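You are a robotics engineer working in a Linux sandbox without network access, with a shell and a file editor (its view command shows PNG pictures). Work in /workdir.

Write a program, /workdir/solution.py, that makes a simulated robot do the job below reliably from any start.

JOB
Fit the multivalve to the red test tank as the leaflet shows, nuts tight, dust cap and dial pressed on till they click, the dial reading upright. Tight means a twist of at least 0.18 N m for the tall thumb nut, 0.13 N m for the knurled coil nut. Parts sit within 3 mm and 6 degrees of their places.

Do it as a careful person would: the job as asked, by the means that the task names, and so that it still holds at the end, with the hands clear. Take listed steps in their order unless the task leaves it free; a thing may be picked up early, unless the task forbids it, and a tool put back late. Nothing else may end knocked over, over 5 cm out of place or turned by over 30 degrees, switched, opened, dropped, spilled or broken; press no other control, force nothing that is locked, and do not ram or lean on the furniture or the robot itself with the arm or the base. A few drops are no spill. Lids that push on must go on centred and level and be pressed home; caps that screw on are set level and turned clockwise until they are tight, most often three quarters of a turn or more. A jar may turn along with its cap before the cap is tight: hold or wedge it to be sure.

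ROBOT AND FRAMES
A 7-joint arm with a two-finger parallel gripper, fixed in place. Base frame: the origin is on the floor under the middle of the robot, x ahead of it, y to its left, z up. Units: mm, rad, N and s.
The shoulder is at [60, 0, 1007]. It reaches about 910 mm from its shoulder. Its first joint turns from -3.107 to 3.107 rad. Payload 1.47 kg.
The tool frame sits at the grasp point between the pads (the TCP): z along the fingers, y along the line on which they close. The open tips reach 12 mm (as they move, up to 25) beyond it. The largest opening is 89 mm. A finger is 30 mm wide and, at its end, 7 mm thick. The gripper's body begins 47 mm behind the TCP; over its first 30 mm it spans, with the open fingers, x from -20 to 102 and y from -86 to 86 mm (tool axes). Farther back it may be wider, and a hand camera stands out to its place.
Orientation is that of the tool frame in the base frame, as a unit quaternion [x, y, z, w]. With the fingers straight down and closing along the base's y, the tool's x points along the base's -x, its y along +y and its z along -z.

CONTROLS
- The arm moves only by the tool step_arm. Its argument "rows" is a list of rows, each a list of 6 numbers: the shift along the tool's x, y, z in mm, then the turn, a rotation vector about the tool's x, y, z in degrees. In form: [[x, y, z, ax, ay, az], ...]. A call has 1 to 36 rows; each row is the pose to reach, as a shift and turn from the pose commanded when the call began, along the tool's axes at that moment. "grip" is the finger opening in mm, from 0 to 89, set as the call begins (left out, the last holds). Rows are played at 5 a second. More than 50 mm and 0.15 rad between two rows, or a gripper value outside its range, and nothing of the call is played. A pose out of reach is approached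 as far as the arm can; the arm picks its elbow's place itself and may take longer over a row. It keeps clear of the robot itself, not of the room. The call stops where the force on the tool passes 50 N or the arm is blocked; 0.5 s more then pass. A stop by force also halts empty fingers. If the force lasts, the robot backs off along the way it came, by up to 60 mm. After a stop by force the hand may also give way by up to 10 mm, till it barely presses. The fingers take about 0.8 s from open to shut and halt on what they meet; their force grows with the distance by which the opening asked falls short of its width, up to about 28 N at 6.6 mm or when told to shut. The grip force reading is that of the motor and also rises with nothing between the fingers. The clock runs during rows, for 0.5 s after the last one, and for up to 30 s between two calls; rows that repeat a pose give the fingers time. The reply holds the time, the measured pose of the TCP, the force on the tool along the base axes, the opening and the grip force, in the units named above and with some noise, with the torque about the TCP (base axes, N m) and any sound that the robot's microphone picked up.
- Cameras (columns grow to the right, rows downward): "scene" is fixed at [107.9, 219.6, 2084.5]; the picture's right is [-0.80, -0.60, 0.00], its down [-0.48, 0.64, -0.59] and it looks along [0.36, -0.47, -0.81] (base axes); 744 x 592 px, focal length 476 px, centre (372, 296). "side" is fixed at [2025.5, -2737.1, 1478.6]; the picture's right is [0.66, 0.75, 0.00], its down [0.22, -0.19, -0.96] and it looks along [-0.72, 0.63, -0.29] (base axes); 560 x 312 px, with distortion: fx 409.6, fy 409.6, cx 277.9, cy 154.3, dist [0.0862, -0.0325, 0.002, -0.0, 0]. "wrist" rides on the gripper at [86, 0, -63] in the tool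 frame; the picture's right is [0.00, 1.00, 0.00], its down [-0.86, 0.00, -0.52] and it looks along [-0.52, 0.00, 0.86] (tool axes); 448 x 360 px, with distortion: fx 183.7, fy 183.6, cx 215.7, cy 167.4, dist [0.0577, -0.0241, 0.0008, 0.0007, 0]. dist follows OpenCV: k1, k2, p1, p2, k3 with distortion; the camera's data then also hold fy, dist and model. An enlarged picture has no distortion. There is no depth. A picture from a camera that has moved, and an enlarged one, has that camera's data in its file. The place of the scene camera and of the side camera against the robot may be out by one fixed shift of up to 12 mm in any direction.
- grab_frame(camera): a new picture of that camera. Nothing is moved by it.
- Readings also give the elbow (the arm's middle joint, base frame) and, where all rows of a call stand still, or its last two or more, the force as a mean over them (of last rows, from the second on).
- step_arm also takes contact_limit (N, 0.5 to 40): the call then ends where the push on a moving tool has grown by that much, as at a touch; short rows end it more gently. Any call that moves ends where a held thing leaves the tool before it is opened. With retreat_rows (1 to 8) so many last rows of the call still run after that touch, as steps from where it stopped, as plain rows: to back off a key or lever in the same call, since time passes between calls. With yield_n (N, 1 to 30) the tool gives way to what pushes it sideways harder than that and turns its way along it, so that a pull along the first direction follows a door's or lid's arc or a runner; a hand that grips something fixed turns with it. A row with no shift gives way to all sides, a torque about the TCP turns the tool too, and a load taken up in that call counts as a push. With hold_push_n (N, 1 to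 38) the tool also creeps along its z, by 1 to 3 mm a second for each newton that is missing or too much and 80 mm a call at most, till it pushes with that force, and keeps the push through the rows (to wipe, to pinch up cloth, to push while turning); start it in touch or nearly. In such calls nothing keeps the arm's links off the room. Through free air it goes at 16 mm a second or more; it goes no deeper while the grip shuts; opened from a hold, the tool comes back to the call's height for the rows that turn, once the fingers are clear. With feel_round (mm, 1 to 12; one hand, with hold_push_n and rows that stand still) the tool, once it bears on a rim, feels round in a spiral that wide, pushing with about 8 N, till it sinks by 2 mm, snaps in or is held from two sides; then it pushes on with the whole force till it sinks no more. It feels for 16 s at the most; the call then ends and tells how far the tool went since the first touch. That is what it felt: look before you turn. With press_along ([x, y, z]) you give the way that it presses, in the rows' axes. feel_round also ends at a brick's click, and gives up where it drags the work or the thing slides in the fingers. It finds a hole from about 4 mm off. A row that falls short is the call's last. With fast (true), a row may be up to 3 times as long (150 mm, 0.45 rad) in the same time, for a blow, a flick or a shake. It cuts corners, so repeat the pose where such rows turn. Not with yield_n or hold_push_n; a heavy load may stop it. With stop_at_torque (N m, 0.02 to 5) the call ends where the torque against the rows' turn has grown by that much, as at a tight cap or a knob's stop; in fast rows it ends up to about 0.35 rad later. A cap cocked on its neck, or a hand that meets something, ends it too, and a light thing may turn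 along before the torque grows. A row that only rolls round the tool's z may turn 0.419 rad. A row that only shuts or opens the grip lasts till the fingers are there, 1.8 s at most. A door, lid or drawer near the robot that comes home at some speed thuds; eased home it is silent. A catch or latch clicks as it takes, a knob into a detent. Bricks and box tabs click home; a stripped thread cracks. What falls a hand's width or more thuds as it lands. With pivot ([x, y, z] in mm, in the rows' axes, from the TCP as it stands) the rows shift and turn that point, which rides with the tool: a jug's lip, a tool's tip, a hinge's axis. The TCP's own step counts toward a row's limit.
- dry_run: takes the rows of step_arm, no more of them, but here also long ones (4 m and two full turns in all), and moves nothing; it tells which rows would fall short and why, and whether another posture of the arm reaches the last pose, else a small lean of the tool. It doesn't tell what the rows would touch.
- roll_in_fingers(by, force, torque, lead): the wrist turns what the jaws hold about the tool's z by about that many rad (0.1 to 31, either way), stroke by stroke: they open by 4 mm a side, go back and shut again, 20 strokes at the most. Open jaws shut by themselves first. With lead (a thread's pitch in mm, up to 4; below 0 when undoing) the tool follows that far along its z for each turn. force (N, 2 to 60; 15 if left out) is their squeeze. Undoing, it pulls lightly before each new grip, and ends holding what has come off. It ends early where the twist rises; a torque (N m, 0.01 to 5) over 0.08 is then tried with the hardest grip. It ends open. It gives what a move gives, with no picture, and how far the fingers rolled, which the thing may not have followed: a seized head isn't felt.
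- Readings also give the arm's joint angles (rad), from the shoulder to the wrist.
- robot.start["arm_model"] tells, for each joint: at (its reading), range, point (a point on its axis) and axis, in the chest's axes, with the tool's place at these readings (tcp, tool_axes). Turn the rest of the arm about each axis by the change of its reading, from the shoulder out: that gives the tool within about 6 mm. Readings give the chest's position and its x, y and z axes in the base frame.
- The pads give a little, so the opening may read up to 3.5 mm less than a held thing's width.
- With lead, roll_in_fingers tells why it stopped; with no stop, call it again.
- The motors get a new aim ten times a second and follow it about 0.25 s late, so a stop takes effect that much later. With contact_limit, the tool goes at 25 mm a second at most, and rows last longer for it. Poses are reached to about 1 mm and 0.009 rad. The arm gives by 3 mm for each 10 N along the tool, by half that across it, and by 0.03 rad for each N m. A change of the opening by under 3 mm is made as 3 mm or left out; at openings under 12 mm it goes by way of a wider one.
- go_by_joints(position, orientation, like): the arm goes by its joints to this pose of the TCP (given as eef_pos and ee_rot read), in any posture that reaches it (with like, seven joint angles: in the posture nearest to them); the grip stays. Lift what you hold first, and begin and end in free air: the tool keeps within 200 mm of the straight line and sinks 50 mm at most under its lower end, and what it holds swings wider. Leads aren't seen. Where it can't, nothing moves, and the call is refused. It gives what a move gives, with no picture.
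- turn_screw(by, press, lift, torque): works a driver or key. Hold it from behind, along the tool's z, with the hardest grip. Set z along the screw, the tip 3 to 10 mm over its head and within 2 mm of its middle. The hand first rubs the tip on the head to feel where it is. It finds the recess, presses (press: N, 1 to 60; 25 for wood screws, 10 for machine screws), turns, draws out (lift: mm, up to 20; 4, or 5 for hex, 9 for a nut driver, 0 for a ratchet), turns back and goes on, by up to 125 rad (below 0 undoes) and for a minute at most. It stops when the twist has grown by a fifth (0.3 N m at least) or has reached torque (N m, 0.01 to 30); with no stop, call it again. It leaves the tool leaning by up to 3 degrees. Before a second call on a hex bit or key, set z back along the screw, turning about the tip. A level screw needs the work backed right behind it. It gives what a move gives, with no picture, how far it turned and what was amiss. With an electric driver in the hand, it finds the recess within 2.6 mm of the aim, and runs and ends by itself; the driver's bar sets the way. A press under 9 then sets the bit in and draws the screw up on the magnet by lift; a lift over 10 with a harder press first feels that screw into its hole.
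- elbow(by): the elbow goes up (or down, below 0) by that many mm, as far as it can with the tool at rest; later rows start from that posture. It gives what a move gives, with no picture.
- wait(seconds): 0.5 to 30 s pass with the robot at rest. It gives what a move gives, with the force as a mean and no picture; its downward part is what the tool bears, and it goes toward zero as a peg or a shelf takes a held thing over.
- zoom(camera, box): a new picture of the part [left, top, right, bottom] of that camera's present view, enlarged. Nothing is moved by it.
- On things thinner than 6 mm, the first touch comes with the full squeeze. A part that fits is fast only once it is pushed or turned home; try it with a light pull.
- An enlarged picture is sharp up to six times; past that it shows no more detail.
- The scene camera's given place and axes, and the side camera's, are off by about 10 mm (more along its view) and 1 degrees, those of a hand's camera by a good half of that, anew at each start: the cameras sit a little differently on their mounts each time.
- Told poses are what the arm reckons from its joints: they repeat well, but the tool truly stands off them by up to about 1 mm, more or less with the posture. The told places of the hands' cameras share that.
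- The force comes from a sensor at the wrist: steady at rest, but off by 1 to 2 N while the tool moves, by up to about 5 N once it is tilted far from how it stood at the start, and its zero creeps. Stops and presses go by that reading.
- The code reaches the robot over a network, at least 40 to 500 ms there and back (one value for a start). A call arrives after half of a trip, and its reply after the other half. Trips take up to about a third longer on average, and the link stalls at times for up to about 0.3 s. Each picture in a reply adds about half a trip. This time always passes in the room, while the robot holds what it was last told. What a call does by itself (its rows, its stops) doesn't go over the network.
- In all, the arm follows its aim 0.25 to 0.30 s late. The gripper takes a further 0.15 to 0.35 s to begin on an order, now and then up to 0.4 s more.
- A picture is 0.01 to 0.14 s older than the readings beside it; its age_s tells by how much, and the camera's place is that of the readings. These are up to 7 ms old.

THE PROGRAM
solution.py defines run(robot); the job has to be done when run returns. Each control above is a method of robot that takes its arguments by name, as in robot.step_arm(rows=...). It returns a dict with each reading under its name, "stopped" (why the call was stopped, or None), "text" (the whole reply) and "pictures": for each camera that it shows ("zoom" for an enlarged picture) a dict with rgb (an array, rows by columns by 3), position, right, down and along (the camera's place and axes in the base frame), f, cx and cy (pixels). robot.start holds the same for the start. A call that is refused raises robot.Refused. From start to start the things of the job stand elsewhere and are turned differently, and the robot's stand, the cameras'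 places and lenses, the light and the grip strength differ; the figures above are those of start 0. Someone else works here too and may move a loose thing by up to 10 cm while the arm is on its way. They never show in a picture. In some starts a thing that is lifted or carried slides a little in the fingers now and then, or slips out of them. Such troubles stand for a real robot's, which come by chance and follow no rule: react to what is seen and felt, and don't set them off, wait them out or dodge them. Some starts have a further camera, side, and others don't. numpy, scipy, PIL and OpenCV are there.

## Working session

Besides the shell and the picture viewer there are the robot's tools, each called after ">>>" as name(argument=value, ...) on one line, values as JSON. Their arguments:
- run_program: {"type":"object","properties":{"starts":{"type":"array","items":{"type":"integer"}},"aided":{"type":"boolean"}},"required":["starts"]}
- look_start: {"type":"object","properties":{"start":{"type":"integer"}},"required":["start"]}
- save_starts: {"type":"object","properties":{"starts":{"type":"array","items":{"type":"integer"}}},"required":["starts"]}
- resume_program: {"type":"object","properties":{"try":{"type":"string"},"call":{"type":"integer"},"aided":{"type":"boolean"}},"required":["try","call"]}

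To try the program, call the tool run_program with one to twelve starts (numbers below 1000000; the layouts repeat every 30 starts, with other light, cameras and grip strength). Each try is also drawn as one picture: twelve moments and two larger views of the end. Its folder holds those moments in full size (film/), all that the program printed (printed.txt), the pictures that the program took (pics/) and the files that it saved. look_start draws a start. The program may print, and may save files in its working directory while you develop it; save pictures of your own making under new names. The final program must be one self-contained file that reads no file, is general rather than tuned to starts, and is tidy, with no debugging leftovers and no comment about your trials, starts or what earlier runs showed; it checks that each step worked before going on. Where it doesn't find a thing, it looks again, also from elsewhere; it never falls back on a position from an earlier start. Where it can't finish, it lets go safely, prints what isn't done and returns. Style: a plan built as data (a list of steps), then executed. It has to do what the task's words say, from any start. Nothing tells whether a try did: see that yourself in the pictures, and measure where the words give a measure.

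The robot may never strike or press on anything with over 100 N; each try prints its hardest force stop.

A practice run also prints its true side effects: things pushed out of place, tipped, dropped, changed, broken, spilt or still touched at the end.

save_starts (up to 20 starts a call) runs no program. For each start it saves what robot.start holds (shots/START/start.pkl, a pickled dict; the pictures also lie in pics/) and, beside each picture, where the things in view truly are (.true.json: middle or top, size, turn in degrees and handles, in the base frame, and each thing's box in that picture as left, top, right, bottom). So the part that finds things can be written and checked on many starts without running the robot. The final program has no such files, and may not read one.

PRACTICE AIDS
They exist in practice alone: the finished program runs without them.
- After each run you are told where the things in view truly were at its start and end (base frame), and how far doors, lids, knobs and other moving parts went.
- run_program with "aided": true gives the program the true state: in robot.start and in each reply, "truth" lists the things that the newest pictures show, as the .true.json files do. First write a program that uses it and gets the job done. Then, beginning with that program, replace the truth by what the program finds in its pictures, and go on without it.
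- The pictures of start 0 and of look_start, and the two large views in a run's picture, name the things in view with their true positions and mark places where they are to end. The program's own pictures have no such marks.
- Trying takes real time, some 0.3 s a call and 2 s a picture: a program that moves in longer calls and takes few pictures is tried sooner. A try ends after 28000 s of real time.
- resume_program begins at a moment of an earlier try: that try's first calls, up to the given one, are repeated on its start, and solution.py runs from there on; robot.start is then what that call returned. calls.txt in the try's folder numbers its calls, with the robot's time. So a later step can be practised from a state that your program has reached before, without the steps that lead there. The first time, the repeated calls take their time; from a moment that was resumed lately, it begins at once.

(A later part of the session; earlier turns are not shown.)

```bash
cd /workdir && cat src/85_hand.py
```

```text
# ---------------------------------------------------------------- taking and setting down

class Hand:
    """Takes parts up and sets them down, and knows how the held part sits in the fingers."""

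    def __init__(self, arm, eye, bench, planner):
        self.arm, self.eye, self.bench, self.planner = arm, eye, bench, planner
        self.part = self.held = self.move = None
        self.failed = []

    @property
    def part_pose(self):
        return self.arm.pose @ self.held

    def holds(self):
        """Tells whether the part is still between the fingers."""
        with suppress(Dropped):
            self.arm.grip(0)
        return self.arm.opening > 3

    def holds_as_taken(self):
        """Tells whether the fingers still have the part by the place where they took it."""
        return self.holds() and abs(self.arm.opening - self.move.width) < 5

    def opening_for(self, tool, width, solids, spares):
        """The widest of the openings, given as spares over the width, that there is room for."""
        for opening in np.minimum(width + np.array(spares), 89):
            if self.bench.clearance(tool[None], opening, solids, width=width)[0][0] > 3.5:
                break
        return opening

    def way_out(self, tool, part):
        """Poses that take the open fingers from the tool's pose up until they are clear of the part."""
        up = unit(Z - tool[:3, 1] * tool[2, 1])
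        tips = apply(tool, [(x, y, 25) for x in (-15, 15) for y in (-12, 12)])
        rise = apply(part.pose, hull_of(part.shape))[:, 2].max() + 7 - tips[:, 2].min()
        poses = shift(np.outer(np.linspace(0.2, 1, 5), up * max(rise, 10) / up[2])) @ tool
        return self.arm.leaning(poses, (0, 0, 20), FULL_STRETCH - 2)

    def close_up(self, kind, pose):
        return self.eye.close(middle_of(kind.shape, pose), radius_of(kind.shape) + 12)

    def reach_round(self, part, kind, grasp, width):
        """Brings the open fingers round a part; tells whether there was a way to it."""
        arm, bench = self.arm, self.bench
        tool, solids = part.pose @ grasp, bench.solids(part)
        if any(length(miss[:3]) < 6 and length(miss[3:]) < 0.25 for miss in (gap(old, tool) for old in self.failed)):
            return False
        opening = self.opening_for(tool, width, solids, (12,) if kind is SEAL else (16, 12, 9, 6))
        way = self.way_out(tool, part)
        room, _ = bench.clearance(np.array([tool, *way]), opening, bench.solids() if kind is BODY else solids)
        if room.min() < min(room[0] - 1, 1):
            return False
        arm.grip(opening)
        if not bench.travel(way[-1]) or not arm.reaches([tool]):
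            return False
        fit = locate(self.close_up(kind, part.pose), part.shape, part.pose, grid(0.75, 3.75, 3.75, 0),
                     resting_slack(kind, part.pose), solids)
        if fit.count > 40:
            if fit.quality < 0.45:
                raise Setback(f"the {kind.name} is no longer where it was seen")
            part.pose = fit.pose
        tool = part.pose @ grasp
        arm.go(self.way_out(tool, part)[-1:])
        touched = arm.lower(raised(tool, -2.7), 2.0, 9) if kind is SEAL else arm.lower(tool, 4.0, 4.5)
        if touched and length(place(arm.pose) - place(tool)) > 3:
            self.failed.append(tool)
            raise Setback(f"something is in the way to the {kind.name}")
        return True

    def take(self, part, move):
        """Grips a part and lifts it off; tells whether there was a way to it."""
        arm, kind = self.arm, part.kind
        if not self.reach_round(part, kind, move.grasp, move.width):
            return False
        opening = arm.opening
        arm.grip(0)
        if not -(6 if kind is MAGNET else 3) < arm.opening + 0.4 - move.width < 3:
            self.failed.append(arm.pose)
            arm.grip(opening)
            raise Setback(f"the {kind.name} did not come between the fingers")
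        tool, miss = arm.pose, gap(arm.pose, part.pose @ move.grasp)[:3]
        self.part, self.move, self.held = part, move, shift(miss * (1, 0, 1)) @ inverse(move.grasp)
        self.bench.things.remove(part)
        if arm.follow([raised(arm.aim, VALVE_STROKE if kind is BODY else 8)], 5, contact_limit=20):
            self.failed.append(tool)
            arm.step([tool] * 2, loaded=True)
            self.let_go(part.pose)
            raise Setback(f"the {kind.name} is stuck")
        return True

    def drag(self, part, move):
        """Pinches a part and pulls it along the bench to the move's station; tells whether there was a way to it."""
        arm = self.arm
        if not self.reach_round(part, part.kind, move.grasp, move.width):
            return False
        start, opening = arm.aim, arm.opening
        arm.grip(0)
        with suppress(Dropped):
            arm.follow([shift(place(move.station.pose) - place(part.pose) + Z) @ start], 5, contact_limit=8)
        arm.step([arm.aim] * 2, grip=opening)
        part.pose = shift((place(arm.aim) - place(start)) * (1, 1, 0)) @ part.pose
        arm.go(self.way_out(arm.aim, part), stride=12)
        return True

    def look(self, picture):
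        """Measures anew how the held part sits in the fingers; tells whether it was made out.

        Where the part's size leaves its distance open, a part that has shifted is taken to
        have slid downwards. The tilt of a small part does not show from its end.
        """
        kind, tool, solids = self.part.kind, picture.tool, self.bench.solids()
        pose, grip, closing = tool @ self.held, self.move.pivot, tool[:3, 1]
        sight, down = (unit(way - closing * (way @ closing)) for way in (apply(pose, grip) - picture.eye, -Z))
        axes = turn(turn_between(axis(tool), sight)) @ tool
        tilts = kind is BODY or abs(sight @ axis(pose)) < 0.92

        def fit(start, depth=3.0):
            slack = np.array([1.5, 0.8, depth, 0.01, 0.03, 0.01]) * (1, 1, 1, tilts, tilts, tilts)
            frame = put_at(axes, apply(start, grip))
            return refine([picture], kind.shape, start, slack, solids, (1.5, 1, 0.7, 0.6), frame)

        turned = swung(pose, np.outer(np.arange(-30, 31, 5) * DEG if tilts else [0], closing), apply(pose, grip))
        shifts = np.transpose(choices(np.arange(0, 16, 1.5), (-3, -1.5, 0, 1.5, 3), (-1.5, 0, 1.5)))
        tries = search([picture], kind.shape, turned, shifts @ [down, axes[:3, 0], closing], 1.5, solids, 3)
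        stayed, moved = fit(pose), max((fit(start) for _, start in tries), key=lambda other: other.evidence)
        best = moved if moved.evidence > 1.2 * stayed.evidence + 3 else stayed
        way, share = apply(best.pose, grip) - apply(pose, grip), down @ axes[:3, 0]
        slide = (way @ axes[:3, 0]) / share if abs(share) > 0.3 else 0.0
        doubt = 0.0 if kind is BODY else 0.5 * length(apply(pose, grip) - picture.eye) / kind.radius
        depth = np.clip((slide > 2.5) * slide * (down @ sight) - way @ sight, -doubt, doubt)
        best = fit(shift(sight * depth) @ best.pose, 0.0)
        if best.quality > 0.42:
            self.held = inverse(tool) @ (dial_turned(picture, best.pose, 6) if kind is GAUGE else best.pose)
        return best.quality > 0.42

    def tool_for(self, pose):
        """The tool's pose that has the held part at a pose, leant about the part where the reach needs it."""
        return self.arm.leaning((pose @ inverse(self.held))[None], place(self.held), FULL_STRETCH - 2)[0]

    def carry(self, station, height):
        """Brings the held part to a height over the station; returns the spin with which it arrives.

        A part that has slid may let the fingertips touch down first, so those poses only cost more.
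        """
        arm, bench, kind = self.arm, self.bench, self.part.kind
        spins = SPINS[:1] if kind.keyed and station.final or kind is BODY else SPINS
        tools = station.pose @ spins @ inverse(self.held)
        level, higher = self.planner.rate(raised(tools, [[0], [5]]), self.move.width, station, bench.solids())
        costs = np.minimum(level, higher + 15) + 0.3 * length(gap(arm.aim, tools)[:, 3:])
        if station.threaded:
            costs += np.abs(wrap(arm.bearing(place(tools)) - yaw_of(tools)) + 1.0)
        for k in np.argsort(costs)[:6]:
            end = self.tool_for(raised(station.pose @ spins[k], height))
            if np.isfinite(costs[k]) and bench.travel(end, apply(self.held, hull_of(kind.shape))):
                return spins[k]
        raise Setback(f"there is no way to carry the {kind.name}")

    def feel_in(self):
        """Feels round with the held part; tells whether it has sunk into something or is held by it."""
        arm = self.arm
        down = (-arm.pose[2, :3]).round(3).tolist()
        found = arm.call("step_arm", rows=[[0] * 6] * 3, hold_push_n=6, feel_round=3, press_along=down)
        arm.call("step_arm", rows=[[0] * 6] * 5, hold_push_n=1, press_along=down)
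        return any(word in found for word in ("sank", "snap", "two sides"))

    def set_down(self, station):
        """Puts the held part at the station and returns it."""
        arm, kind = self.arm, self.part.kind
        height = VALVE_STROKE if kind is BODY else 20
        pose = station.pose @ self.carry(station, height)
        if not self.look(self.close_up(kind, self.part_pose)):
            raise Setback(f"the {kind.name} has turned in the fingers")
        early = max(-self.bench.clearance(self.tool_for(pose)[None], arm.opening, [])[1][0], 0)
        arm.go([self.tool_for(raised(pose, height - 3))])
        arm.lower(self.tool_for(raised(pose, early - 9)), 2.5, 13)
        if kind is BODY and place(self.part_pose)[2] > place(pose)[2] + 8:
            self.feel_in()
        if place(self.part_pose)[2] > place(pose)[2] + early + 8:
            arm.go([self.tool_for(raised(pose, height + early))], stride=12)
            raise Setback(f"the {kind.name} does not come down")
        return self.let_go(put_at(pose, np.r_[place(self.part_pose)[:2], place(pose)[2]]))

    def take_aside(self):
        """Brings the held part, however it hangs in the fingers, over a free spot, if there is a way to one."""
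        arm, bench = self.arm, self.bench
        grip, hull = apply(self.held, self.move.pivot), apply(self.held, hull_of(self.part.shape))
        size = length(hull - grip).max() + 5
        ball = grip + size * np.array([X, -X, Y, -Y, -Z]) @ arm.pose[:3, :3]
        turned = turn(Z, np.array([0, 1, -1, 2, -2, 3, -3, 4]) * 45 * DEG) @ put_at(arm.aim, np.zeros(3)) @ shift(-grip)
        tools = [tool for spot in self.planner.free_spots(place(arm.pose))[::-1] for tool in shift(spot) @ turned]
        for load, tool in ((load, tool) for load in (ball, hull) for tool in tools):
            room, _ = bench.clearance(raised(tool, 10)[None], min(arm.opening + 16, 89), bench.solids())
            if room[0] > 0 and np.isfinite(arm.posture(tool).strain) and bench.travel(raised(tool, size + 8), load):
                return

    def lay_down(self):
        """Lowers the hand until what it holds meets something, and opens it."""
        arm = self.arm
        _, height = self.bench.clearance(arm.aim[None], arm.opening, [])
        arm.lower(raised(arm.aim, 1.5 - height[0]), 2.5, 30)
        arm.grip(arm.opening + 16)

    def let_go(self, pose):
        """Leaves the held part at a pose, draws the hand off it and returns it."""
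        arm, part = self.arm, self.part
        spares = (8,) if part.shape is RING else (12, 9, 6)
        arm.grip(self.opening_for(arm.pose, self.move.width, self.bench.solids(), spares))
        part.pose, self.part = pose, None
        self.bench.things.append(part)
        arm.go(self.way_out(arm.aim, part), stride=12)
        return part
```

```bash
cd /workdir && cat src/40_arm.py && cat src/70_finding.py
```

```text
# ---------------------------------------------------------------- the arm

EASY_STRETCH = 628.0
FULL_STRETCH = 641.0


class Setback(Exception):
    """A step did not go as planned and has to be tried anew."""


class Dropped(Setback):
    """The held part has left the fingers."""


class Missing(Setback):
    """A part is nowhere to be seen."""


# The other errors come from a fit or a search that has nothing to work on.
MISHAPS = (Setback, ValueError, IndexError, cv2.error)


@dataclass
class Posture:
    """How the arm stands, elbow up, for a tool pose or a stack of them (approximate)."""
    wrist: np.ndarray
    forearm: np.ndarray
    stretch: np.ndarray
    twist: np.ndarray
    bend: np.ndarray
    roll: np.ndarray

    @property
    def crook(self):
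        """The wrist's bend in the arm's own plane; near zero the wrist would flip over."""
        return np.minimum(self.bend, self.bend * np.cos(self.twist))

    @property
    def strain(self):
        """A cost that grows towards the joints' limits and is infinite beyond them."""
        twist = self.twist * np.minimum(np.abs(self.bend) / 0.5, 1)
        possible = ((self.stretch < FULL_STRETCH) & (self.stretch > 190) & (self.roll < 2.75)
                    & (self.crook > -0.25) & (self.bend < 2.3) & (twist < 1.35))
        cost = ((np.maximum(self.stretch - 620, 0) / 14) ** 2 + (np.maximum(260 - self.stretch, 0) / 50) ** 2
                + (self.roll / 2.3) ** 4 + twist ** 2 + (np.maximum(0.5 - self.crook, 0) / 0.2) ** 2)
        return np.where(possible, cost, np.inf)


class Arm:
    """Moves the tool to poses in the base frame and keeps the latest readings."""

    def __init__(self, robot):
        self.robot = robot
        self.sounds = []
        self.aim_known = True
        self._take(robot.start)
        self.aim = self.pose
        model = robot.start["arm_model"]
        joints = np.array(model["point"])
        self.shoulder = np.array(robot.start["chest position"]) + joints[0]
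        self.upper_arm = length(joints[3] - joints[1])
        self.forearm = length(joints[5] - joints[3])
        hand_axis = np.array(model["axis"][6])
        hand = np.array(model["tcp"]) - joints[5]
        self.hand_length = hand @ hand_axis
        self.hand_offset = length(hand - hand_axis * self.hand_length)

    def _take(self, reply):
        self.reply = reply
        self.pose = shift(reply["eef_pos"])
        self.pose[:3, :3] = Rotation.from_quat(reply["ee_rot"]).as_matrix()
        self.opening = reply["opening"]
        self.force = np.array(reply.get("mean force", reply["contact_force"]), float)
        self.torque = np.array(reply["ft_torque"], float)
        self.sounds += [line for line in reply["text"].splitlines() if line.startswith("heard")]

    def heard(self, *sounds):
        return any(sound in line for line in self.sounds for sound in sounds)

    def call(self, control, **arguments):
        """Runs a control that steers by itself; the aim is then where the tool stands."""
        self._take(getattr(self.robot, control)(**arguments))
        self.aim, self.aim_known = self.pose, False
        return self.reply["stopped"] or ""

    def rows(self, poses):
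        """The poses as rows; a turn that grows beyond half a turn goes on the same way round."""
        steps = gap(self.aim, np.array(poses))
        for last, step in zip(steps[:-1, 3:], steps[1:, 3:]):
            other = step - 2 * np.pi * unit(step)
            if length(other - last) < length(step - last):
                step[:] = other
        return np.round(np.c_[steps[:, :3], steps[:, 3:] / DEG], 3).tolist()

    def step(self, poses, loaded=False, **options):
        """One step_arm call through the poses; returns why it stopped, if it did."""
        self._take(self.robot.step_arm(rows=self.rows(poses), **options))
        stop, miss = self.reply["stopped"] or "", gap(poses[-1], self.pose)
        if stop or "measured one" in self.reply["text"] or (length(miss[:3]) > 8 and not loaded):
            self.aim = self.pose
        elif loaded:
            self.aim = poses[-1]
        else:
            free = length(gap(self.aim, poses[-1])[:3]) > 8
            self.aim = nudged(poses[-1], miss if free and not self.aim_known else 0.2 * miss)
            self.aim_known |= free
        if "left the tool" in stop:
            raise Dropped("the part slipped out of the fingers")
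        return stop

    def grip(self, opening):
        self.step([self.aim] * 2, grip=float(np.clip(opening, 0, 89)))

    def follow(self, poses, stride=45.0, **options):
        """Plays poses in as many rows and calls as they need; returns why it stopped, if it did."""
        rows, last = [], self.aim
        for pose in poses:
            step = gap(last, pose)
            count = int(max(length(step[:3]) / stride, length(step[3:]) / 0.14)) + 1
            rows += [nudged(last, step * (k + 1) / count) for k in range(count)]
            last = pose
        while rows:
            too_far = length(gap(self.aim, np.array(rows[:35]))[:, 3:]) > 2.8
            count = too_far.argmax() + 1 if too_far.any() else len(too_far)
            part, rows = rows[:count], rows[count:]
            stop = self.step(part if rows else part + part[-1:], **options)
            if stop or length(place(self.pose) - place(part[-1])) > 8:
                return stop or "it fell short"
        return ""

    def go(self, poses, **options):
        stop = self.follow(poses, **options)
        if stop:
            raise Setback(f"the arm did not get through: {stop}")

    def trim(self, pose):
        """Takes up what the tool falls short of a pose."""
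        for _ in range(3):
            miss = gap(self.pose, pose)
            if length(miss[:3]) < 0.4 and length(miss[3:]) < 0.4 * DEG:
                return
            self.step([nudged(self.aim, miss)] * 2)

    def lower(self, end, limit, slow=6.0):
        """Moves straight to a pose, gently over the last mm; tells whether a touch ended it."""
        way = place(self.aim) - place(end)
        backs = np.linspace(min(slow, length(way)), 0, int(slow / 1.5) + 1)
        return bool(self.follow(shift(np.outer(backs, unit(way))) @ end, 5.0, contact_limit=limit))

    def push(self, force, zero):
        """Bears straight down with a force, and gives way to what pushes the tool aside."""
        load = self.force - zero
        outward = unit((place(self.pose) - self.shoulder) * (1, 1, 0))
        step = (load - force * Z) * (0.15, 0.15, 0.33) - 0.1 * (force - load[2]) * outward
        self.step([shift(step) @ self.aim] * 3, loaded=True)

    def reaches(self, poses):
        """Asks the robot whether it could go through the poses from where it stands."""
        picks = np.unique(np.linspace(0, len(poses) - 1, 30).round().astype(int))
        try:
            return "every row is in reach" in self.robot.dry_run(rows=self.rows([poses[k] for k in picks]))["text"]
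        except self.robot.Refused:
            return True

    def bearing(self, point):
        return heading(point - self.shoulder)

    def polar(self, pose):
        """A pose as bearing, radius and height from the shoulder, then the tool's lean (2) and yaw."""
        bearing = self.bearing(place(pose))
        local = turn(Z, -bearing) @ shift(-self.shoulder) @ pose
        lean = turn_between(-Z, axis(local))
        return np.r_[bearing, local[0, 3], local[2, 3], lean[:2], yaw_of(turn(-lean) @ local)]

    def from_polar(self, values):
        bearing, radius, height, lean_x, lean_y, yaw = np.transpose(values)
        return (shift(self.shoulder) @ turn(Z, bearing) @ shift(radius, 0, height)
                @ turn(np.stack([lean_x, lean_y, 0 * yaw], -1)) @ pointing_down(yaw))

    def line(self, start, end, stride=45.0):
        """Poses from start to end that swing round the shoulder and keep the wrist off its stop."""
        first, last, step = self.polar(start), self.polar(end), gap(start, end)
        if start is self.aim:
            first[5] += 2 * np.pi * np.round((-self.reply["joint angles"][6] - first[5]) / (2 * np.pi))
        if length(step[3:]) < 0.1:
            last[5] = first[5] + wrap(last[5] - first[5])
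        change = last - first
        count = int(max(1.1 * length(step[:3]) / stride, (length(change[3:5]) + abs(change[5] + change[0])) / 0.13)) + 1
        return self.from_polar(first + np.outer(np.arange(1, count + 1) / count, change))

    @property
    def awry(self):
        """Whether the elbow has wandered aside or the wrist has flipped over."""
        joints = self.reply["joint angles"]
        return abs(joints[2]) > 0.75 or joints[5] < 0 or abs(joints[6]) > 2.9

    def home(self):
        """A pose high over the bench, on the arm's present bearing."""
        return self.from_polar((self.bearing(place(self.pose)), 480.0, 100.0, 0.0, -20 * DEG, 0.0))

    def straighten(self):
        """Goes home by the joints into the plain posture, elbow up. The hand has to be high already."""
        home = self.home()
        self.call("go_by_joints", position=place(home).tolist(),
                  orientation=Rotation.from_matrix(home[:3, :3]).as_quat().tolist(),
                  like=[float(self.bearing(place(home))), -0.25, 0.0, 2.0, 0.0, 1.0, 0.0])

    def leaning(self, poses, pivot, limit=EASY_STRETCH):
        """The poses, each leant outwards about a point of the tool as far as the reach needs."""
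        pivots = (place(poses) + dot(poses[:, :3, :3], np.asarray(pivot)[..., None, :]))[:, None]
        sideways = unit(np.cross(pivots - self.shoulder, Z))
        options = swung(poses[:, None], sideways * np.arange(0, 50, 0.5)[:, None] * DEG, pivots)
        fits = self.posture(options).stretch <= np.reshape(limit, (-1, 1)) + 0.01
        return options[np.arange(len(poses)), fits.argmax(1)]

    def posture(self, pose):
        z = axis(pose)
        level = unit((place(pose) - self.shoulder) * (1, 1, 0))
        outward = dot(turn(turn_between(-Z, z))[..., :3, :3], level[..., None, :])
        for _ in range(5):
            wrist = place(pose) - z * self.hand_length - outward * self.hand_offset
            stretch = length(wrist - self.shoulder)
            line = unit(wrist - self.shoulder)
            side = unit(np.cross(Z, line))
            cosine = (stretch ** 2 + self.forearm ** 2 - self.upper_arm ** 2) / (2 * stretch * self.forearm)
            droop = np.arccos(np.clip(cosine, -1, 1))[..., None] + 0.22
            forearm = line * np.cos(droop) + np.cross(side, line) * np.sin(droop)
            across = unit(forearm - z * dot(forearm, z)[..., None])
            outward = unit(outward + across * np.sign(dot(across, outward) + 1e-9)[..., None])
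        return Posture(wrist, forearm, stretch, twist=between(np.cross(outward, z), side),
                       bend=np.arctan2(dot(forearm, outward), dot(forearm, z)),
                       roll=between(outward, pose[..., :3, 0]))


# ---------------------------------------------------------------- finding things

def find_leaflet(picture, tank):
    """The pose of the leaflet, whose white margin stands out from what lies round it."""
    foot = np.arange(-200, 201, 20.0)
    rise = np.arange(15, 160, 20.0)
    inside = np.array([(x, 0, 4) for x in foot] + [(x, 0, z) for x in (-206, 206) for z in rise])
    outward = np.vstack([np.tile(-Z, (len(foot), 1)), np.tile(-X, (len(rise), 1)), np.tile(X, (len(rise), 1))])
    light = np.log(picture.smooth.min(2) + 10)
    best, reach = np.array([45.0, 170.0, 0.0]), np.array([130.0, 100.0, 24.0])
    for step in (np.array([10.0, 5.0, 2.0]), np.array([3.0, 1.5, 0.6])):
        x, y, yaw = choices(*[b + np.arange(-r, r + 0.1, s) for b, r, s in zip(best, reach, step)])
        poses = tank @ shift(x, y, -TANK_HEIGHT) @ turn(Z, yaw * DEG) @ LEAFLET_LEAN
        inner, outer = (picture.project(apply(poses, inside + outward * away)) for away in (0, 11))
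        contrast = np.clip(sample(light, inner) - sample(light, outer), -0.1, 0.3) * picture.shows(inner)
        k = contrast.sum(1).argmax()
        best, reach = np.array([x[k], y[k], yaw[k]]), 2 * step
    return poses[k]


def colour_masks(tint):
    """Where each colour is, given the logarithms of the colours against that of the bench."""
    red, green, blue = np.moveaxis(tint, -1, 0)
    return {"yellow": (np.minimum(red, green) - blue > 0.45) & (red > green), "blue": blue - red > 0.4,
            "green": green - np.maximum(red, blue) > 0.2, "grey": np.ptp(tint, axis=-1) < 0.35}


class TopView:
    """A picture laid out on the bench's top, with each cell's colour against the bare top."""

    def __init__(self, picture, bench, points, solids):
        self.picture, self.points = picture, points
        self.step = length(points[0, 1] - points[0, 0])
        pixels = picture.project(points)
        free = picture.shows(pixels, 3) & (bench.margin(points) > -4)
        free[free] = ~picture.hides(points[free], solids, 2.0)
        self.free = ndimage.binary_erosion(free, iterations=2, border_value=1)
        logs = np.log(sample(picture.smooth if self.step < 2 else picture.rgb.astype(np.float32), pixels) + 8)
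        self.usual = np.median(logs[self.free], 0) if self.free.any() else np.zeros(3)
        logs = np.where(self.free[..., None], logs - self.usual, 0)
        bare = cv2.medianBlur(np.clip(logs * 80 + 128, 0, 255).astype(np.uint8), int(36 / self.step) * 2 + 1)
        tint = logs - (bare - 128.0) / 80
        self.brass = logs[..., :2].min(2) - logs[..., 2] > 0.45
        self.light, self.colours = tint.mean(2), colour_masks(tint)
        self.busy = np.sqrt(self.blurred((self.light - self.blurred(self.light, 3)) ** 2, 3))
        chroma = length(tint - self.light[..., None])
        self.odd = np.minimum(np.max([np.abs(self.light) / 0.5, chroma / 0.3, self.busy / 0.12], 0), 1) * self.free

    @classmethod
    def round(cls, picture, bench, point, solids):
        """The view of the patch on which a part at that point shows."""
        x, y = np.meshgrid(np.arange(-55.0, 56), np.arange(-55.0, 56))
        middle = picture.on_level(picture.project(point), bench.level)[0]
        return cls(picture, bench, middle + np.stack([x, y, 0 * x], -1), solids)

    def blurred(self, values, radius):
        return cv2.GaussianBlur(values.astype(np.float32), (0, 0), radius / self.step)

    def covered(self, shape, pose, grow=0.0):
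        flat = self.points.reshape(-1, 3)
        return hidden_by(shape, pose, self.picture.eye, flat, grow).reshape(self.free.shape)

    def patch(self, mask):
        """The middle and the area of the mask's largest patch."""
        labels, _ = ndimage.label(ndimage.binary_closing(mask, iterations=int(8 / self.step)))
        sizes = np.bincount(labels[labels > 0], minlength=1)
        return self.points[labels == sizes.argmax()].mean(0), sizes.max() * self.step ** 2

    def spots(self):
        """Places where something small stands out from the bench, the clearest first."""
        strength = self.blurred(self.odd, 5) / (self.blurred(self.free, 5) * 0.7 + 0.3)
        found = []
        while strength.max() > 0.58 and len(found) < 14:
            point = self.points.reshape(-1, 3)[strength.argmax()]
            for _ in range(4):
                weights = self.odd ** 3 * (length(self.points - point) < 26) + 1e-9
                point = (self.points * weights[..., None]).sum((0, 1)) / weights.sum()
            strength[length(self.points - self.points.reshape(-1, 3)[strength.argmax()]) < 15] = 0
            strength[length(self.points - point) < 27] = 0
            if all(length(point - other) > 12 for other in found):
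                found.append(point)
        return found

    def likeness(self, kind, pose):
        """How well the cells that a part would cover agree with its looks; about 1 at best."""
        inside = self.covered(kind.shape, pose, -0.5) & self.free
        beside = self.covered(kind.shape, pose, 7.0) & ~self.covered(kind.shape, pose, 2.5) & self.free
        if inside.sum() < 60:
            return -1.0
        share = {name: mask[inside].mean() for name, mask in self.colours.items()}
        light, apart = self.light[inside], self.odd[inside].mean() - self.odd[beside].sum() / (beside.sum() + 1)
        if kind.colour != "grey":
            return apart + min(share[kind.colour], 0.6) - 0.3 - 2 * (share[kind.colour] < 0.25)
        if share["yellow"] + share["blue"] + share["green"] > 0.3:
            return -1.0
        if kind is GAUGE and axis(pose)[2] > 0.7:
            return apart + min(face_match(self.picture, pose), 0.7) * 2 - 1
        shine = np.percentile(light, 90) - np.median(light) + np.percentile(light, 95)
        return apart + np.clip(shine if kind is NUT else -shine, -0.3, 0.2)


def face_match(picture, poses):
    """For each pose of the dial, how well the picture agrees with the scale and letters on its face."""
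    x, y = grid(0.8, 16, 16).T
    x, y = (values[np.hypot(x, y) < 15.5] for values in (x, y))
    scale = (np.abs(np.hypot(x, y + 3) - 11.2) < 2.85) & (np.abs(np.arctan2(x, y + 3)) < 80 * DEG)
    ink = scale + 0.5 * ((np.abs(x) < 8.5) & (np.abs(y + 9.3) < 3)) + 1.0 * (np.hypot(x, y + 3) < 2)
    points = apply(poses, np.c_[x, y, 0 * x + GAUGE.height])
    shown = ~picture.hides(points.reshape(-1, 3)).reshape(points.shape[:-1])
    dark = -sample(picture.smooth, picture.project(points)).min(-1)
    dark, ink = (values - (values * shown).sum(-1, keepdims=True) / (shown.sum(-1, keepdims=True) + 1e-9)
                 for values in (dark, ink))
    return dot(unit(dark * shown), unit(ink * shown))


def outline_of(kind):
    """The part's shape without what tells its turn about its own axis."""
    return kind.shape[:1] if kind is MAGNET else kind.shape


def upended(kind, pose):
    """The pose that fills the same room with the part's ends swapped."""
    return pose @ shift(0, 0, kind.height) @ turn(Y, np.pi)


def resting_poses(kind):
    """Lists of poses in which a part can rest with its middle over the origin, one for each attitude."""
    def toppled(about, degrees):
        poses = turn(Z, circle(24)) @ turn(about, degrees * DEG) @ shift(0, 0, -kind.height / 2)
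        return raised(poses, -apply(poses[0], hull_of(kind.shape))[:, 2].min())

    if kind is SEAL:
        return [[np.eye(4)], [shift(0, 0, HOLDER.height)]]
    if kind is BODY:
        return [shift(0, 0, 36.5) @ turn(Z, circle(36)) @ turn(X, side * 59 * DEG) for side in (-1, 1)]
    if kind is HOLDER:
        return [turn(Z, circle(40)[:20])]
    # The coil can lean on its plug and the thumb nut on its foot; the coil and its nut look alike from both ends.
    leaning = {MAGNET: [toppled(-X, 72)], NUT: [toppled(Y, 84.5)]}.get(kind, [])
    on_head = [] if kind in (MAGNET, KNOB) else [[upended(kind, np.eye(4))]]
    return [[np.eye(4)], *on_head, *leaning, toppled(Y, 90)]


def resting_slack(kind, pose):
    """The slack of a part on the bench: free along the top, tight in height and tilt."""
    up = np.abs(pose[2, :3])
    return np.r_[4 - 3.6 * up / up.max(), np.where(up[:2] > 0.5, 0.15, 0.02), 0.08 * (kind in (BODY, HOLDER))]


def plug_fit(pictures, poses, solids):
    """The coil's pose, among turns of the given ones about their axes, with the plug best borne out."""
    def fit(pose):
        others = [*solids, (COIL[:1], pose)]
        support = np.concatenate([match_edges(picture, COIL[1:], pose, others, 1.0, 0.8).support
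                                  for picture in pictures])
        return Fit(pose, support.sum() / (len(support) + 1e-9), len(support))

    best = max((fit(pose @ turn(Z, spin)) for pose in poses for spin in circle(72)), key=lambda f: f.evidence)
    return max((fit(best.pose @ turn(Z, spin * DEG)) for spin in range(-4, 5)), key=lambda f: f.evidence)


def dial_turned(picture, pose, reach):
    """The dial's pose, turned about its axis by up to reach degrees to where its face agrees best."""
    for spins in (np.arange(-reach, reach + 1, 6), np.arange(-6, 6.1, 0.5)):
        poses = pose @ turn(Z, spins * DEG)
        pose = poses[face_match(picture, poses).argmax()]
    return pose


def with_its_turn(picture, kind, pose, solids):
    """The pose of a keyed part with its turn about its own axis made out."""
    if kind is MAGNET and pose[2, 1] > -0.7:
        return plug_fit([picture], [pose, upended(kind, pose)], solids).pose
    if kind is GAUGE and axis(pose) @ unit(picture.eye - place(pose)) > 0.3:
        return dial_turned(picture, pose, 180)
    return pose


def fit_upright(picture, shape, point, solids):
    """Fits a large upright thing of any yaw near the point."""
    tries = search([picture], shape, shift(point) @ turn(Z, circle(40)), grid(3, 27, 27, 0), 3, solids, keep=4)
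    return max((refine([picture], shape, pose, (6, 6, 1, 0.01, 0.01, 0.1), solids, (4, 3, 2, 1.2, 0.8))
                for _, pose in tries), key=lambda fit: fit.evidence)


def own_support(picture, shape, pose, solids):
    """The support of those edges that cannot be the outlines of other things."""
    match = match_edges(picture, shape, pose, solids, 1.0, 0.6)
    points = apply(pose, match.points)
    own = ~np.any([hidden_by(*solid, picture.eye, points, 2.0) for solid in solids], 0)
    return match.support[own].sum() / (own.sum() + 5)


def places_of_colour(views, kind, points, solids):
    """Those places among the points where the views agree on the kind's colour, the clearest first."""
    votes, size = np.ones(len(points)), radius_of(kind.shape)
    for view in views:
        picture, pixels = view.picture, view.picture.project(points)
        mask = colour_masks(np.log(picture.smooth + 8) - view.usual)[kind.colour].astype(np.float32)
        shown = picture.shows(pixels) & ~picture.hides(points, solids)
        votes *= np.where(shown, sample(cv2.GaussianBlur(mask, (0, 0), 1.5), pixels), 0.6)
    points = points[votes > 0.5]
    while len(points) > 10:
        counts = cKDTree(points).query_ball_point(points, 0.6 * size, return_length=True)
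        point = points[counts.argmax()]
        for _ in range(4):
            point = points[length(points - point) < (2 if kind is SEAL else 1) * size].mean(0)
        yield point
        points = points[np.minimum(length(points - point), length(points - points[counts.argmax()])) > size]


def attitudes_of(kind):
    """Turns that cover all the ways in which a fallen part may lie."""
    if kind is BODY:
        yaws, pitches, rolls = choices(circle(36), (0, -20, 20), (0, 30, 59, 85, 155, 205, 275, 301, 330))
        return turn(Z, yaws) @ turn(Y, pitches * DEG) @ turn(X, rolls * DEG)
    tilts = np.arange(0, {SEAL: 61, MAGNET: 91, KNOB: 91}.get(kind, 181), 15) * DEG
    return np.concatenate([turn(Z, circle(int(23 * np.sin(tilt)) + 1)) @ turn(Y, tilt) for tilt in tilts])


def fit_fallen(pictures, kind, point, solids):
    """Fits a part that lies round the point in any attitude."""
    shape = outline_of(kind)
    middle, step = (np.zeros(3), 3.0) if kind is BODY else (middle_of(shape, np.eye(4)), 2.0)
    poses = shift(point) @ attitudes_of(kind) @ shift(-middle)
    tries = search(pictures, shape, poses, grid(step, *[4 * step] * 3), step, solids, keep=6)
    slack = (4, 4, 4, 0.2, 0.2, 0.2 * (kind is BODY))
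    return max((refine(pictures, shape, pose, slack, solids, (2 * step, step, 1.5, 1, 0.7)) for _, pose in tries),
               key=lambda fit: fit.evidence)


@dataclass
class Sighting:
    kind: Kind
    pose: np.ndarray
    score: float


def sighting_of(view, kind, fit, solids):
    """Rates the reading that a part of the kind lies as fitted."""
    pose = with_its_turn(view.picture, kind, fit.pose, solids)
    score = (view.likeness(kind, pose) + fit.quality + 0.4 * np.tanh(fit.evidence / 50)
             - 2 * max(0.5 - own_support(view.picture, outline_of(kind), pose, solids), 0))
    if kind in (GAUGE, KNOB) and abs(axis(pose)[2]) < 0.5:
        # On their sides these show nothing telling but their outlines.
        score += np.clip(2.5 * (fit.quality - 0.68), -0.3, 0.3)
    return Sighting(kind, pose, score)


def identify(picture, bench, point, solids, kinds, earlier=()):
    """What lies on the bench near the point and how, the likeliest reading first. Earlier readings are tried too."""
    view, fixed = TopView.round(picture, bench, point, solids), bench.solids(*bench.parts())
    centre, sightings = view.points[55, 55], []

    def settled(kind, pose):
        return locate(picture, outline_of(kind), pose, grid(0.75, 4.5, 4.5, 0), resting_slack(kind, pose), solids)

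    def has_room(kind, pose):
        return kind in (SEAL, HOLDER) or bench.distance(apply(pose, hull_of(outline_of(kind))), fixed, 1).min() > -4.5

    spots = [spot for spot in view.spots() if length(spot - centre) < 32]
    for kind in kinds:
        if kind.colour == "grey":
            spot = min(spots, key=lambda spot: length(spot - centre), default=None)
        else:
            cells = view.points[view.colours[kind.colour] & (length(view.points - centre) < 45)]
            spot = cells.mean(0) if len(cells) > (300 if kind is SEAL else 120) else None
        shape, step = outline_of(kind), 2.5 if kind is HOLDER else 1.5
        reach = step * (9 if kind.colour == "grey" else 6)
        for poses in resting_poses(kind) if spot is not None else ():
            middle = picture.on_level(picture.project(spot), bench.level + middle_of(shape, poses[0])[2])[0]
            poses = shift(middle[0], middle[1], bench.level) @ np.array(poses)
            tries = search([picture], shape, poses, grid(step, reach, reach, 0), step, solids, keep=len(poses))
            fits = [refine([picture], shape, pose, resting_slack(kind, pose), solids, (1.2 * step, 1.2, 0.8, 0.6))
                    for pose in islice((pose for _, pose in tries if has_room(kind, pose)), 3)]
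            if fits:
                fit = max(fits, key=lambda fit: fit.evidence)
                fit = settled(kind, fit.pose) if kind.colour == "grey" and fit.quality > 0.25 else fit
                sightings.append(sighting_of(view, kind, fit, solids))
    for part in earlier:
        if part.kind in kinds and part.kind.colour == "grey" and part.middle[2] < bench.level + 25:
            sightings.append(sighting_of(view, part.kind, settled(part.kind, part.pose), solids))
    return sorted(sightings, key=lambda sighting: -sighting.score)
```

```bash
cd /workdir && cat src/75_scout.py && cat src/20_shapes.py
```

```text
SURE_SCORE = 1.3


class Scout:
    """Takes the camera to places with a clear view, and keeps the bench's list of things true."""

    def __init__(self, arm, eye, bench, wanted):
        self.arm, self.eye, self.bench = arm, eye, bench
        self.wanted = list(wanted)
        x, y = np.meshgrid(*(np.arange(low, high, 2.0) for low, high in zip(*WORK_AREA)))
        self.cells = apply(bench.tank, np.stack([x, y, 0 * x - TANK_HEIGHT], -1))
        self.seen = np.zeros(x.shape, bool)
        self.focus = place(bench.tank)
        self.dismissed = []
        self.least_score = SURE_SCORE

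    def lookouts(self, point, radius, distance, slant, side=None, without=()):
        """Tool poses with a clear view of a ball round the point, the most convenient first.

        slant is the wished angle of the view from straight down, side its wished heading.
        """
        arm, eye = self.arm, self.eye
        slants, sides, scales, leans, yaws = choices(
            np.unique(np.maximum(slant + np.array([-15, 0, 15, 30]) * DEG, 0)), circle(8), (1, 1.35),
            np.array([0, 16, 32, 48]) * DEG, np.arange(-135, 136, 30) * DEG)
        keep = (slants > 0) | (sides == 0)
        slants, sides, scales, leans, yaws = (values[keep] for values in (slants, sides, scales, leans, yaws))
        eyes = point + axis(turn(Z, sides) @ turn(Y, slants)) * distance * scales[:, None]
        tools = turn(Z, arm.bearing(point)) @ turn(Y, -leans) @ pointing_down(yaws)
        tools = put_at(tools, eyes - apply(tools, place(eye.on_hand)))
        seen = unit(dot(inverse(tools @ eye.on_hand)[:, :3, :3], (point - eyes)[:, None]))
        spread = np.arctan(radius / distance / scales)
        framed = ((np.arctan2(seen[:, 1], seen[:, 2]) - spread > -42 * DEG) & (seen[:, 1] < 0.1)
                  & (np.abs(np.arctan2(seen[:, 0], seen[:, 2])) + spread < 48 * DEG))
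        cost = (arm.posture(tools).strain + np.abs(slants - slant) / (12 * DEG) + 3 * (scales - 1) + leans
                + 0.3 * length(gap(arm.aim, tools)[:, 3:]) + np.abs(seen[:, 0]) + np.where(framed, 0, np.inf))
        if side is not None:
            cost += 1.5 * np.abs(wrap(sides - side))
        order = np.argsort(cost)[:300]
        order = order[np.isfinite(cost[order])]
        room, height = self.bench.clearance(tools[order], arm.opening, self.bench.solids())
        order = order[(room > 12) & (height > 20)][:80]
        targets = point + 0.6 * min(radius, 30) * np.array([0 * X, X, -X, Y, -Y])
        for k in order:
            blockers = self.bench.solids(*without) + [(hand_in_view(round(arm.opening)), tools[k])]
            cost[k] += 8 * np.any([hidden_by(*solid, eyes[k], targets, 0) for solid in blockers], 0).mean()
        return tools[order[np.argsort(cost[order])]]

    def visit(self, point, radius, distance, slant=0.0, side=None, without=()):
        """Goes to a place with a view of the point; tells whether there was a way."""
        return any(map(self.bench.travel, self.lookouts(point, radius, distance, slant, side, without)[:12]))

    def overview(self):
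        """Looks over the whole work place from high above."""
        arm, bench = self.arm, self.bench
        arm.grip(0)
        arm.go(arm.line(arm.aim, self.eye.viewpoint(apply(bench.tank, (0, -20, -TANK_HEIGHT)), 0, 26 * DEG, 420)))
        picture = self.eye.wide()
        bench.add(LEAFLET, find_leaflet(picture, bench.tank))
        self.take_stock(picture)

    def missing(self):
        return {kind for kind in self.wanted if self.wanted.count(kind) > len(self.bench.parts([kind]))}

    def forget(self, point):
        """Something is gone from the point, so its surroundings have to be seen anew."""
        self.focus = point
        self.seen &= length(self.cells - point) > 200
        self.dismissed = [other for other in self.dismissed if length(other - point) > 60]

    def top_view(self, picture):
        return TopView(picture, self.bench, self.cells, self.bench.solids(*self.bench.parts()))

    def take_stock(self, picture):
        """Strikes off the parts that a wide picture shows to be gone, and examines what is new in it."""
        bench = self.bench
        if BODY in self.missing():
            self.note_valve(picture)
        view = self.top_view(picture)
        rays = self.cells - picture.eye
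        sharp = view.free & (length(rays) < 620) & (unit(rays)[..., 2] < -0.6)
        for part in bench.parts():
            cells = view.covered(part.shape, part.pose, -1)
            if (cells & sharp).sum() > 0.6 * cells.sum() and view.odd[cells & sharp].mean() < 0.3:
                bench.things.remove(part)
                self.forget(part.middle)
        self.seen |= sharp
        for spot in view.spots():
            point = picture.on_level(picture.project(spot), bench.level + 10)[0]
            known = any(distance_to(thing.shape, thing.pose, point) < 8 for thing in bench.things if thing.kind)
            doubts = sum(length(point - other) < 20 for other in self.dismissed)
            if known or doubts > 1 or not (self.missing() or length(point - self.focus) < 100):
                continue
            if not self.examine(point):
                self.dismissed.append(point)
                self.seen &= (length(self.cells - spot) > 18) | (doubts > 0)

    def note_valve(self, picture):
        """Lists the valve, if a wide picture shows it. Where it is first seen, its stand is under it."""
        bench = self.bench
        view = TopView(picture, bench, self.cells + 35 * Z, [solid for solid in bench.solids() if solid[0] is LEAFLET])
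        spot, area = view.patch(view.brass)
        if area < 1200:
            return
        high = picture.on_level(picture.project(spot), bench.level + TANK_HEIGHT)[0]
        fit = fit_upright(self.eye.close(high, 105), VALVE, high, bench.solids())
        first = all(thing.shape is not VALVE_STAND for thing in bench.things)
        if fit.quality > (0.42 if first else 0.6):
            bench.add(VALVE, fit.pose, BODY)
            if first:
                bench.add(VALVE_STAND, raised(fit.pose, -TANK_HEIGHT))
        elif not first:
            self.find_fallen(BODY, spot + 10 * Z)

    def find_fallen(self, kind, centre):
        """Looks from three sides for a part that lies anyhow round the centre; returns it, if it is there."""
        bench, solids, views = self.bench, self.bench.solids(), []
        for side in self.arm.bearing(centre) + circle(3) + np.pi:
            if self.visit(centre, 90, 220, 25 * DEG, side):
                views.append(self.top_view(self.eye.close(centre, 95)))
        if len(views) < 2:
            return None
        points = centre + grid(3.0, 96, 96, 42)
        room = bench.distance(points, solids, 99)
        points = points[(room > 1) & (room < 2 * radius_of(kind.shape)) & (length(points - centre) < 96)]
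        pictures, fits = [view.picture for view in views], []
        for point in islice(places_of_colour(views, kind, points, solids), 1 if kind is BODY else 10):
            fits.append(fit_fallen(pictures, kind, point, solids))
        if kind not in (SEAL, BODY):
            fits = [fit for fit in fits if bench.distance(middle_of(kind.shape, fit.pose)[None], solids, 9) > 5]
        fit = max(fits, key=lambda fit: fit.quality, default=None)
        if fit is None or fit.quality < {BODY: 0.34, SEAL: 0.45, MAGNET: 0.5}.get(kind, 0.56):
            return None
        return bench.add(kind.shape, plug_fit(pictures, [fit.pose, upended(kind, fit.pose)], solids).pose
                         if kind is MAGNET else fit.pose, kind)

    def examine(self, point):
        """Lists anew what lies at the point, from an enlarged picture; returns it, if it is made out."""
        bench = self.bench
        picture = self.eye.close(point, 42)
        earlier = [part for part in bench.parts() if length(part.middle - point) < 20]
        bench.things = [thing for thing in bench.things if thing not in earlier]
        kinds = [kind for kind in SMALL_KINDS if kind in self.wanted]
        for _ in range(2):
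            stand = [] if bench.parts([HOLDER]) else [HOLDER]
            sightings = identify(picture, bench, point, bench.solids(), kinds + stand, earlier)
            if not sightings or sightings[0].score < self.least_score:
                break
            thing = bench.add(sightings[0].kind.shape, sightings[0].pose, sightings[0].kind)
            if thing.kind is not SEAL:
                return thing if kinds else bench.things[-2]
            kinds, point = [], thing.middle
        return None if kinds else bench.things[-1]

    def search(self, done):
        """Looks at the unseen patches of the bench, those near the focus first, until done."""
        bench = self.bench
        flat = self.cells.reshape(-1, 3)
        for _ in range(16):
            if done():
                return
            taken = bench.distance(flat + 8 * Z, bench.solids(), 10).reshape(self.seen.shape) < 6
            unseen = (~self.seen & ~taken).astype(np.float32)
            worth = ((cv2.GaussianBlur(unseen, (0, 0), 3) > 0.6) * np.sqrt(cv2.GaussianBlur(unseen, (0, 0), 15))
                     * np.exp(-length(self.cells - self.focus) / 100))
            if worth.max() == 0:
                return
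            point = flat[worth.argmax()]
            if self.visit(point, 70, 250):
                self.take_stock(self.eye.wide())
            self.seen |= length(self.cells - point) < 45

    def inspect(self, part):
        """Looks at a part and its neighbours from close by; returns it as it lies now, if it is there."""
        bench, kind, self.focus = self.bench, part.kind, part.middle
        if not self.visit(part.middle, *((90, 230) if kind is BODY else (36, 170)), without=[part]):
            raise Setback(f"there is no way to look at the {kind.name}")
        if kind is BODY:
            fit = locate(self.eye.close(part.middle, 95), VALVE, part.pose, grid(1.5, 4.5, 4.5, 0),
                         resting_slack(BODY, part.pose), bench.solids(part))
            part.pose = fit.pose
            if fit.quality < 0.34:
                bench.things.remove(part)
                return None
        picture = self.eye.wide()
        self.take_stock(picture)
        for other in bench.parts():
            rim = apply(other.pose, hull_of(other.shape))
            shown = picture.shows(picture.project(rim)) & ~picture.hides(rim, bench.solids(other))
            if other is part or (length(other.middle - part.middle) < 85 and shown.mean() > 0.85):
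                self.examine(other.middle)
        part = next((other for other in bench.parts([kind]) if length(other.middle - self.focus) < 30), None)
        if part and (kind is MAGNET or (kind in (CAP, GAUGE) and abs(axis(part.pose)[2]) < 0.5)):
            side = heading(part.pose[:3, 1] if kind is MAGNET else axis(part.pose))
            if self.visit(part.middle, 36, 150, 40 * DEG, side, without=[part]):
                part = self.examine(part.middle)
        return part if part and part.kind is kind else None

    def find(self, kind):
        """A loose part of the kind, freshly measured. Each new survey of the bench asks for less likeness."""
        self.arm.grip(0)
        self.least_score = SURE_SCORE
        for survey in range(3):
            for _ in range(4):
                # A lost part may lie in the way, so all of the kind have to be accounted for.
                self.search(lambda: kind not in self.missing())
                if kind in self.missing() and (survey < 2 or not self.bench.parts([kind])):
                    break
                listed = min(self.bench.parts([kind]), key=lambda part: length(part.middle - self.focus))
                if part := self.inspect(listed):
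                    return part
                self.forget(listed.middle)
                self.least_score -= 0.03
            if part := self.find_fallen(kind, place(self.bench.tank) + 15 * Z):
                return part
            self.seen[:], self.dismissed = False, []
            self.least_score = SURE_SCORE - 0.12 * (survey + 1)
        raise Missing(f"the {kind.name} was not found")


# ---------------------------------------------------------------- the things of the job
# The tank's frame lies on its flange: x along the studs, y away from the label, z up.
# A part's frame lies on its axis at its underside; the valve's lies on top of its flange.

TANK_HEIGHT = 70.0
TANK_RADIUS = 85.0
STUDS = (-62.7, 70.3)
VALVE_SEAT = 11.0
DIAL_BOSS = (-17.5, 0.0)
FILLER = (17.8, -23.2)
COIL_POST = (20.8, 17.2)

TANK = (Tube(0, 0, 40.1, -8, 0, edges="t"),
        Tube(0, 0, 20.3, 0, 2.5, 17.9, "T"),
        *(Tube(x, 0, 9.9, -18, 4.8, edges="t") for x in STUDS),
        *(Tube(x, 0, 2.6, 5, 18, edges="") for x in STUDS),
        Tube(0, 0, TANK_RADIUS, -66, -17, edges=""),
        Tube(0, 0, 76, -17, -10, edges=""),
        Block((-81, -81, -70), (81, 81, -66), ""),
        *(Tube(x, y, 7.5, -66, -60, edges="") for x in (-71, 71) for y in (-71, 71)))

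VALVE = (Tube(0, 0, 39.9, -5.8, 0),
         *(Tube(x, 0, 11.3, -5.8, 0, 3.3, "tsbT") for x in STUDS),
         Block((-55, -9, -5.8), (-39, 9, 0), "x"),
         Block((39, -9, -5.8), (63, 9, 0), "x"),
         Tube(*DIAL_BOSS, 16.1, 0, 14.8, edges="ts"),
         Tube(*DIAL_BOSS, 13.6, 14.8, 20.4, edges="t"),
         Tube(*FILLER, 9.7, 0, 11, edges=""),
         Tube(*FILLER, 7.0, 11, 20.5, 4.0, "sT"),
         Tube(*COIL_POST, 8.7, 0, 6.5, edges=""),
         Tube(*COIL_POST, 6.0, 6.5, 32.8, edges="ts"),
         Tube(*COIL_POST, 2.5, 32.8, 40, edges=""),
         Tube(0, 0, 16, -62, -5.8, edges=""))
VALVE_STAND = (Tube(0, 0, 24.5, 0, 64, edges=""), Block((-41, -33, 0), (41, 33, 9), ""))

RING = (Tube(0, 0, 28, 0.4, 4.6, 21.4, "tsbTB"),)
RING_STAND = (Block((-33, -7, 4), (33, 7, 11)), Block((-35, -14, 0), (35, 14, 4)))

THUMB_NUT = (Tube(0, 0, 10.9, 0.2, 3.0, 3.2, "tsbB"),
             Tube(0, 0, 7.1, 3.0, 22.2, edges="sb"),
             Tube(0, 0, 12.6, 22.2, 34.8, 3.0, "tsbT"))
DUST_CAP = (Tube(0, 0, 10.9, 0, 10, 8.0, "sbB"), Tube(0, 0, 10.9, 10, 15.8, edges="ts"))
DIAL = (Tube(0, 0, 18.5, 0, 6.5, 14.3, "sbB"), Tube(0, 0, 18.5, 6.5, 15.3, edges="s"),
        Tube(0, 0, 16.8, 15.3, 16.2, edges="t"))
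COIL = (Tube(0, 0, 14, 0.2, 26.8, 6.6, "tsbTB"), Block((-6, 12, 13), (6, 18, 25)))
COIL_NUT = (Tube(0, 0, 11.2, 0.2, 14.8, 3.0, "tsbT"),)

# The leaflet's frame lies at the middle of its foot, leaning back with the board.
LEAFLET_LEAN = turn(-X * 33 * DEG)
LEAFLET = (Block((-218, -3, -8), (218, 110, 320)),)

# The work place beyond the white line, in the tank's frame.
NEXT_PLACE = (Block((350, -230, -70), (900, 500, -25), ""), Block((380, 70, -70), (900, 500, 230), ""))


@dataclass(frozen=True, eq=False)
class Kind:
    """A kind of part: band holds the heights between which the fingers take it across its radius."""
    name: str
    shape: tuple
    radius: float
    height: float
    band: tuple
    colour: str
    keyed: bool = False


SEAL = Kind("seal ring", RING, 28.0, 5.0, (0.0, 5.0), "green")
BODY = Kind("multivalve", VALVE, 39.7, 40.0, (-5.8, 0.0), "yellow", keyed=True)
NUT = Kind("thumb nut", THUMB_NUT, 12.6, 35.0, (22.0, 35.0), "grey")
CAP = Kind("dust cap", DUST_CAP, 10.9, 15.8, (0.0, 15.8), "yellow")
GAUGE = Kind("dial", DIAL, 18.5, 16.2, (0.0, 16.2), "grey", keyed=True)
MAGNET = Kind("coil", COIL, 14.0, 27.0, (13.0, 25.0), "blue", keyed=True)
KNOB = Kind("coil nut", COIL_NUT, 11.3, 15.0, (0.0, 15.0), "grey")
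HOLDER = Kind("ring stand", RING_STAND, 38.0, 11.0, (0.0, 0.0), "grey")
SMALL_KINDS = (SEAL, NUT, CAP, GAUGE, MAGNET, KNOB)


def tip_reach(opening):
    """How far the fingertips stand beyond the TCP."""
    return float(np.sqrt(55.0 ** 2 - ((opening - 18) / 2) ** 2) - 30)


@lru_cache(maxsize=64)
def hand_in_view(opening):
    """The fingers and the gripper's body, as far as the wrist camera sees them."""
    tip, half = tip_reach(opening), opening / 2
    solids = [Block((-24, -54, -150), (24, 54, -46))]
    for side in (-1, 1):
        for x, inner, outer, low, high in ((16, 0, 7, tip - 42, tip), (8, 7, 14, tip - 55, tip - 8),
                                           (15, -4, 43, -75, tip - 42)):
            ys = sorted((side * (half + inner), side * (half + outer)))
            solids.append(Block((-x, ys[0], low), (x, ys[1], high)))
    return tuple(solids)


def skin(low, high, spacing, need=0.0, wish=0.0):
    """Points all over a box, each followed by the room that it needs and the further room that it would like."""
    points = np.array(choices(*[np.linspace(a, b, int(np.ceil((b - a) / spacing)) + 1)
                                for a, b in zip(low, high)])).T
    points = points[((points == low) | (points == high)).any(1)]
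    return np.c_[points, np.tile((need, wish), (len(points), 1))]


@lru_cache(maxsize=64)
def hand_points(opening, width):
    """The hand with its camera in the tool's frame, as points with the room that they need.

    The fingers are taken both at the opening and shut to the width.
    """
    tip, half = tip_reach(opening), opening / 2
    knuckle = [skin((-15, half + out, tip - back), (15, half + out, tip - back), 10, 1, max(out / 7 - 2.5, 0))
               for out, back in ((0, 42), (10, 42), (20, 40), (31, 49), (42, 58), (42, 72), (42, 85))]
    finger = np.vstack([skin((-15, half, tip - 16), (15, half + 7, tip), 4.3),
                        skin((-15, width / 2, tip_reach(width)), (15, width / 2 + 7, tip_reach(width)), 4.3),
                        skin((-15, half + 7, tip - 42), (15, half + 7, tip - 22), 7.5),
                        skin((-8, half + 14, tip - 36), (8, half + 14, tip - 8), 8),
                        *knuckle])
    return np.vstack([finger, finger * (1, -1, 1, 1, 1),
                      skin((-20, -50, -75), (20, 50, -49), 13, 3),
                      skin((-33, -48, -145), (33, 48, -80), 22, 7),
                      skin((-53, -28, -113), (-53, 28, -77), 12, 3),
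                      skin((34, -22, -83), (100, 22, -49), 12, 3),
                      [(0, 0, z, 48, 0) for z in (-160, -200, -240)]])
```

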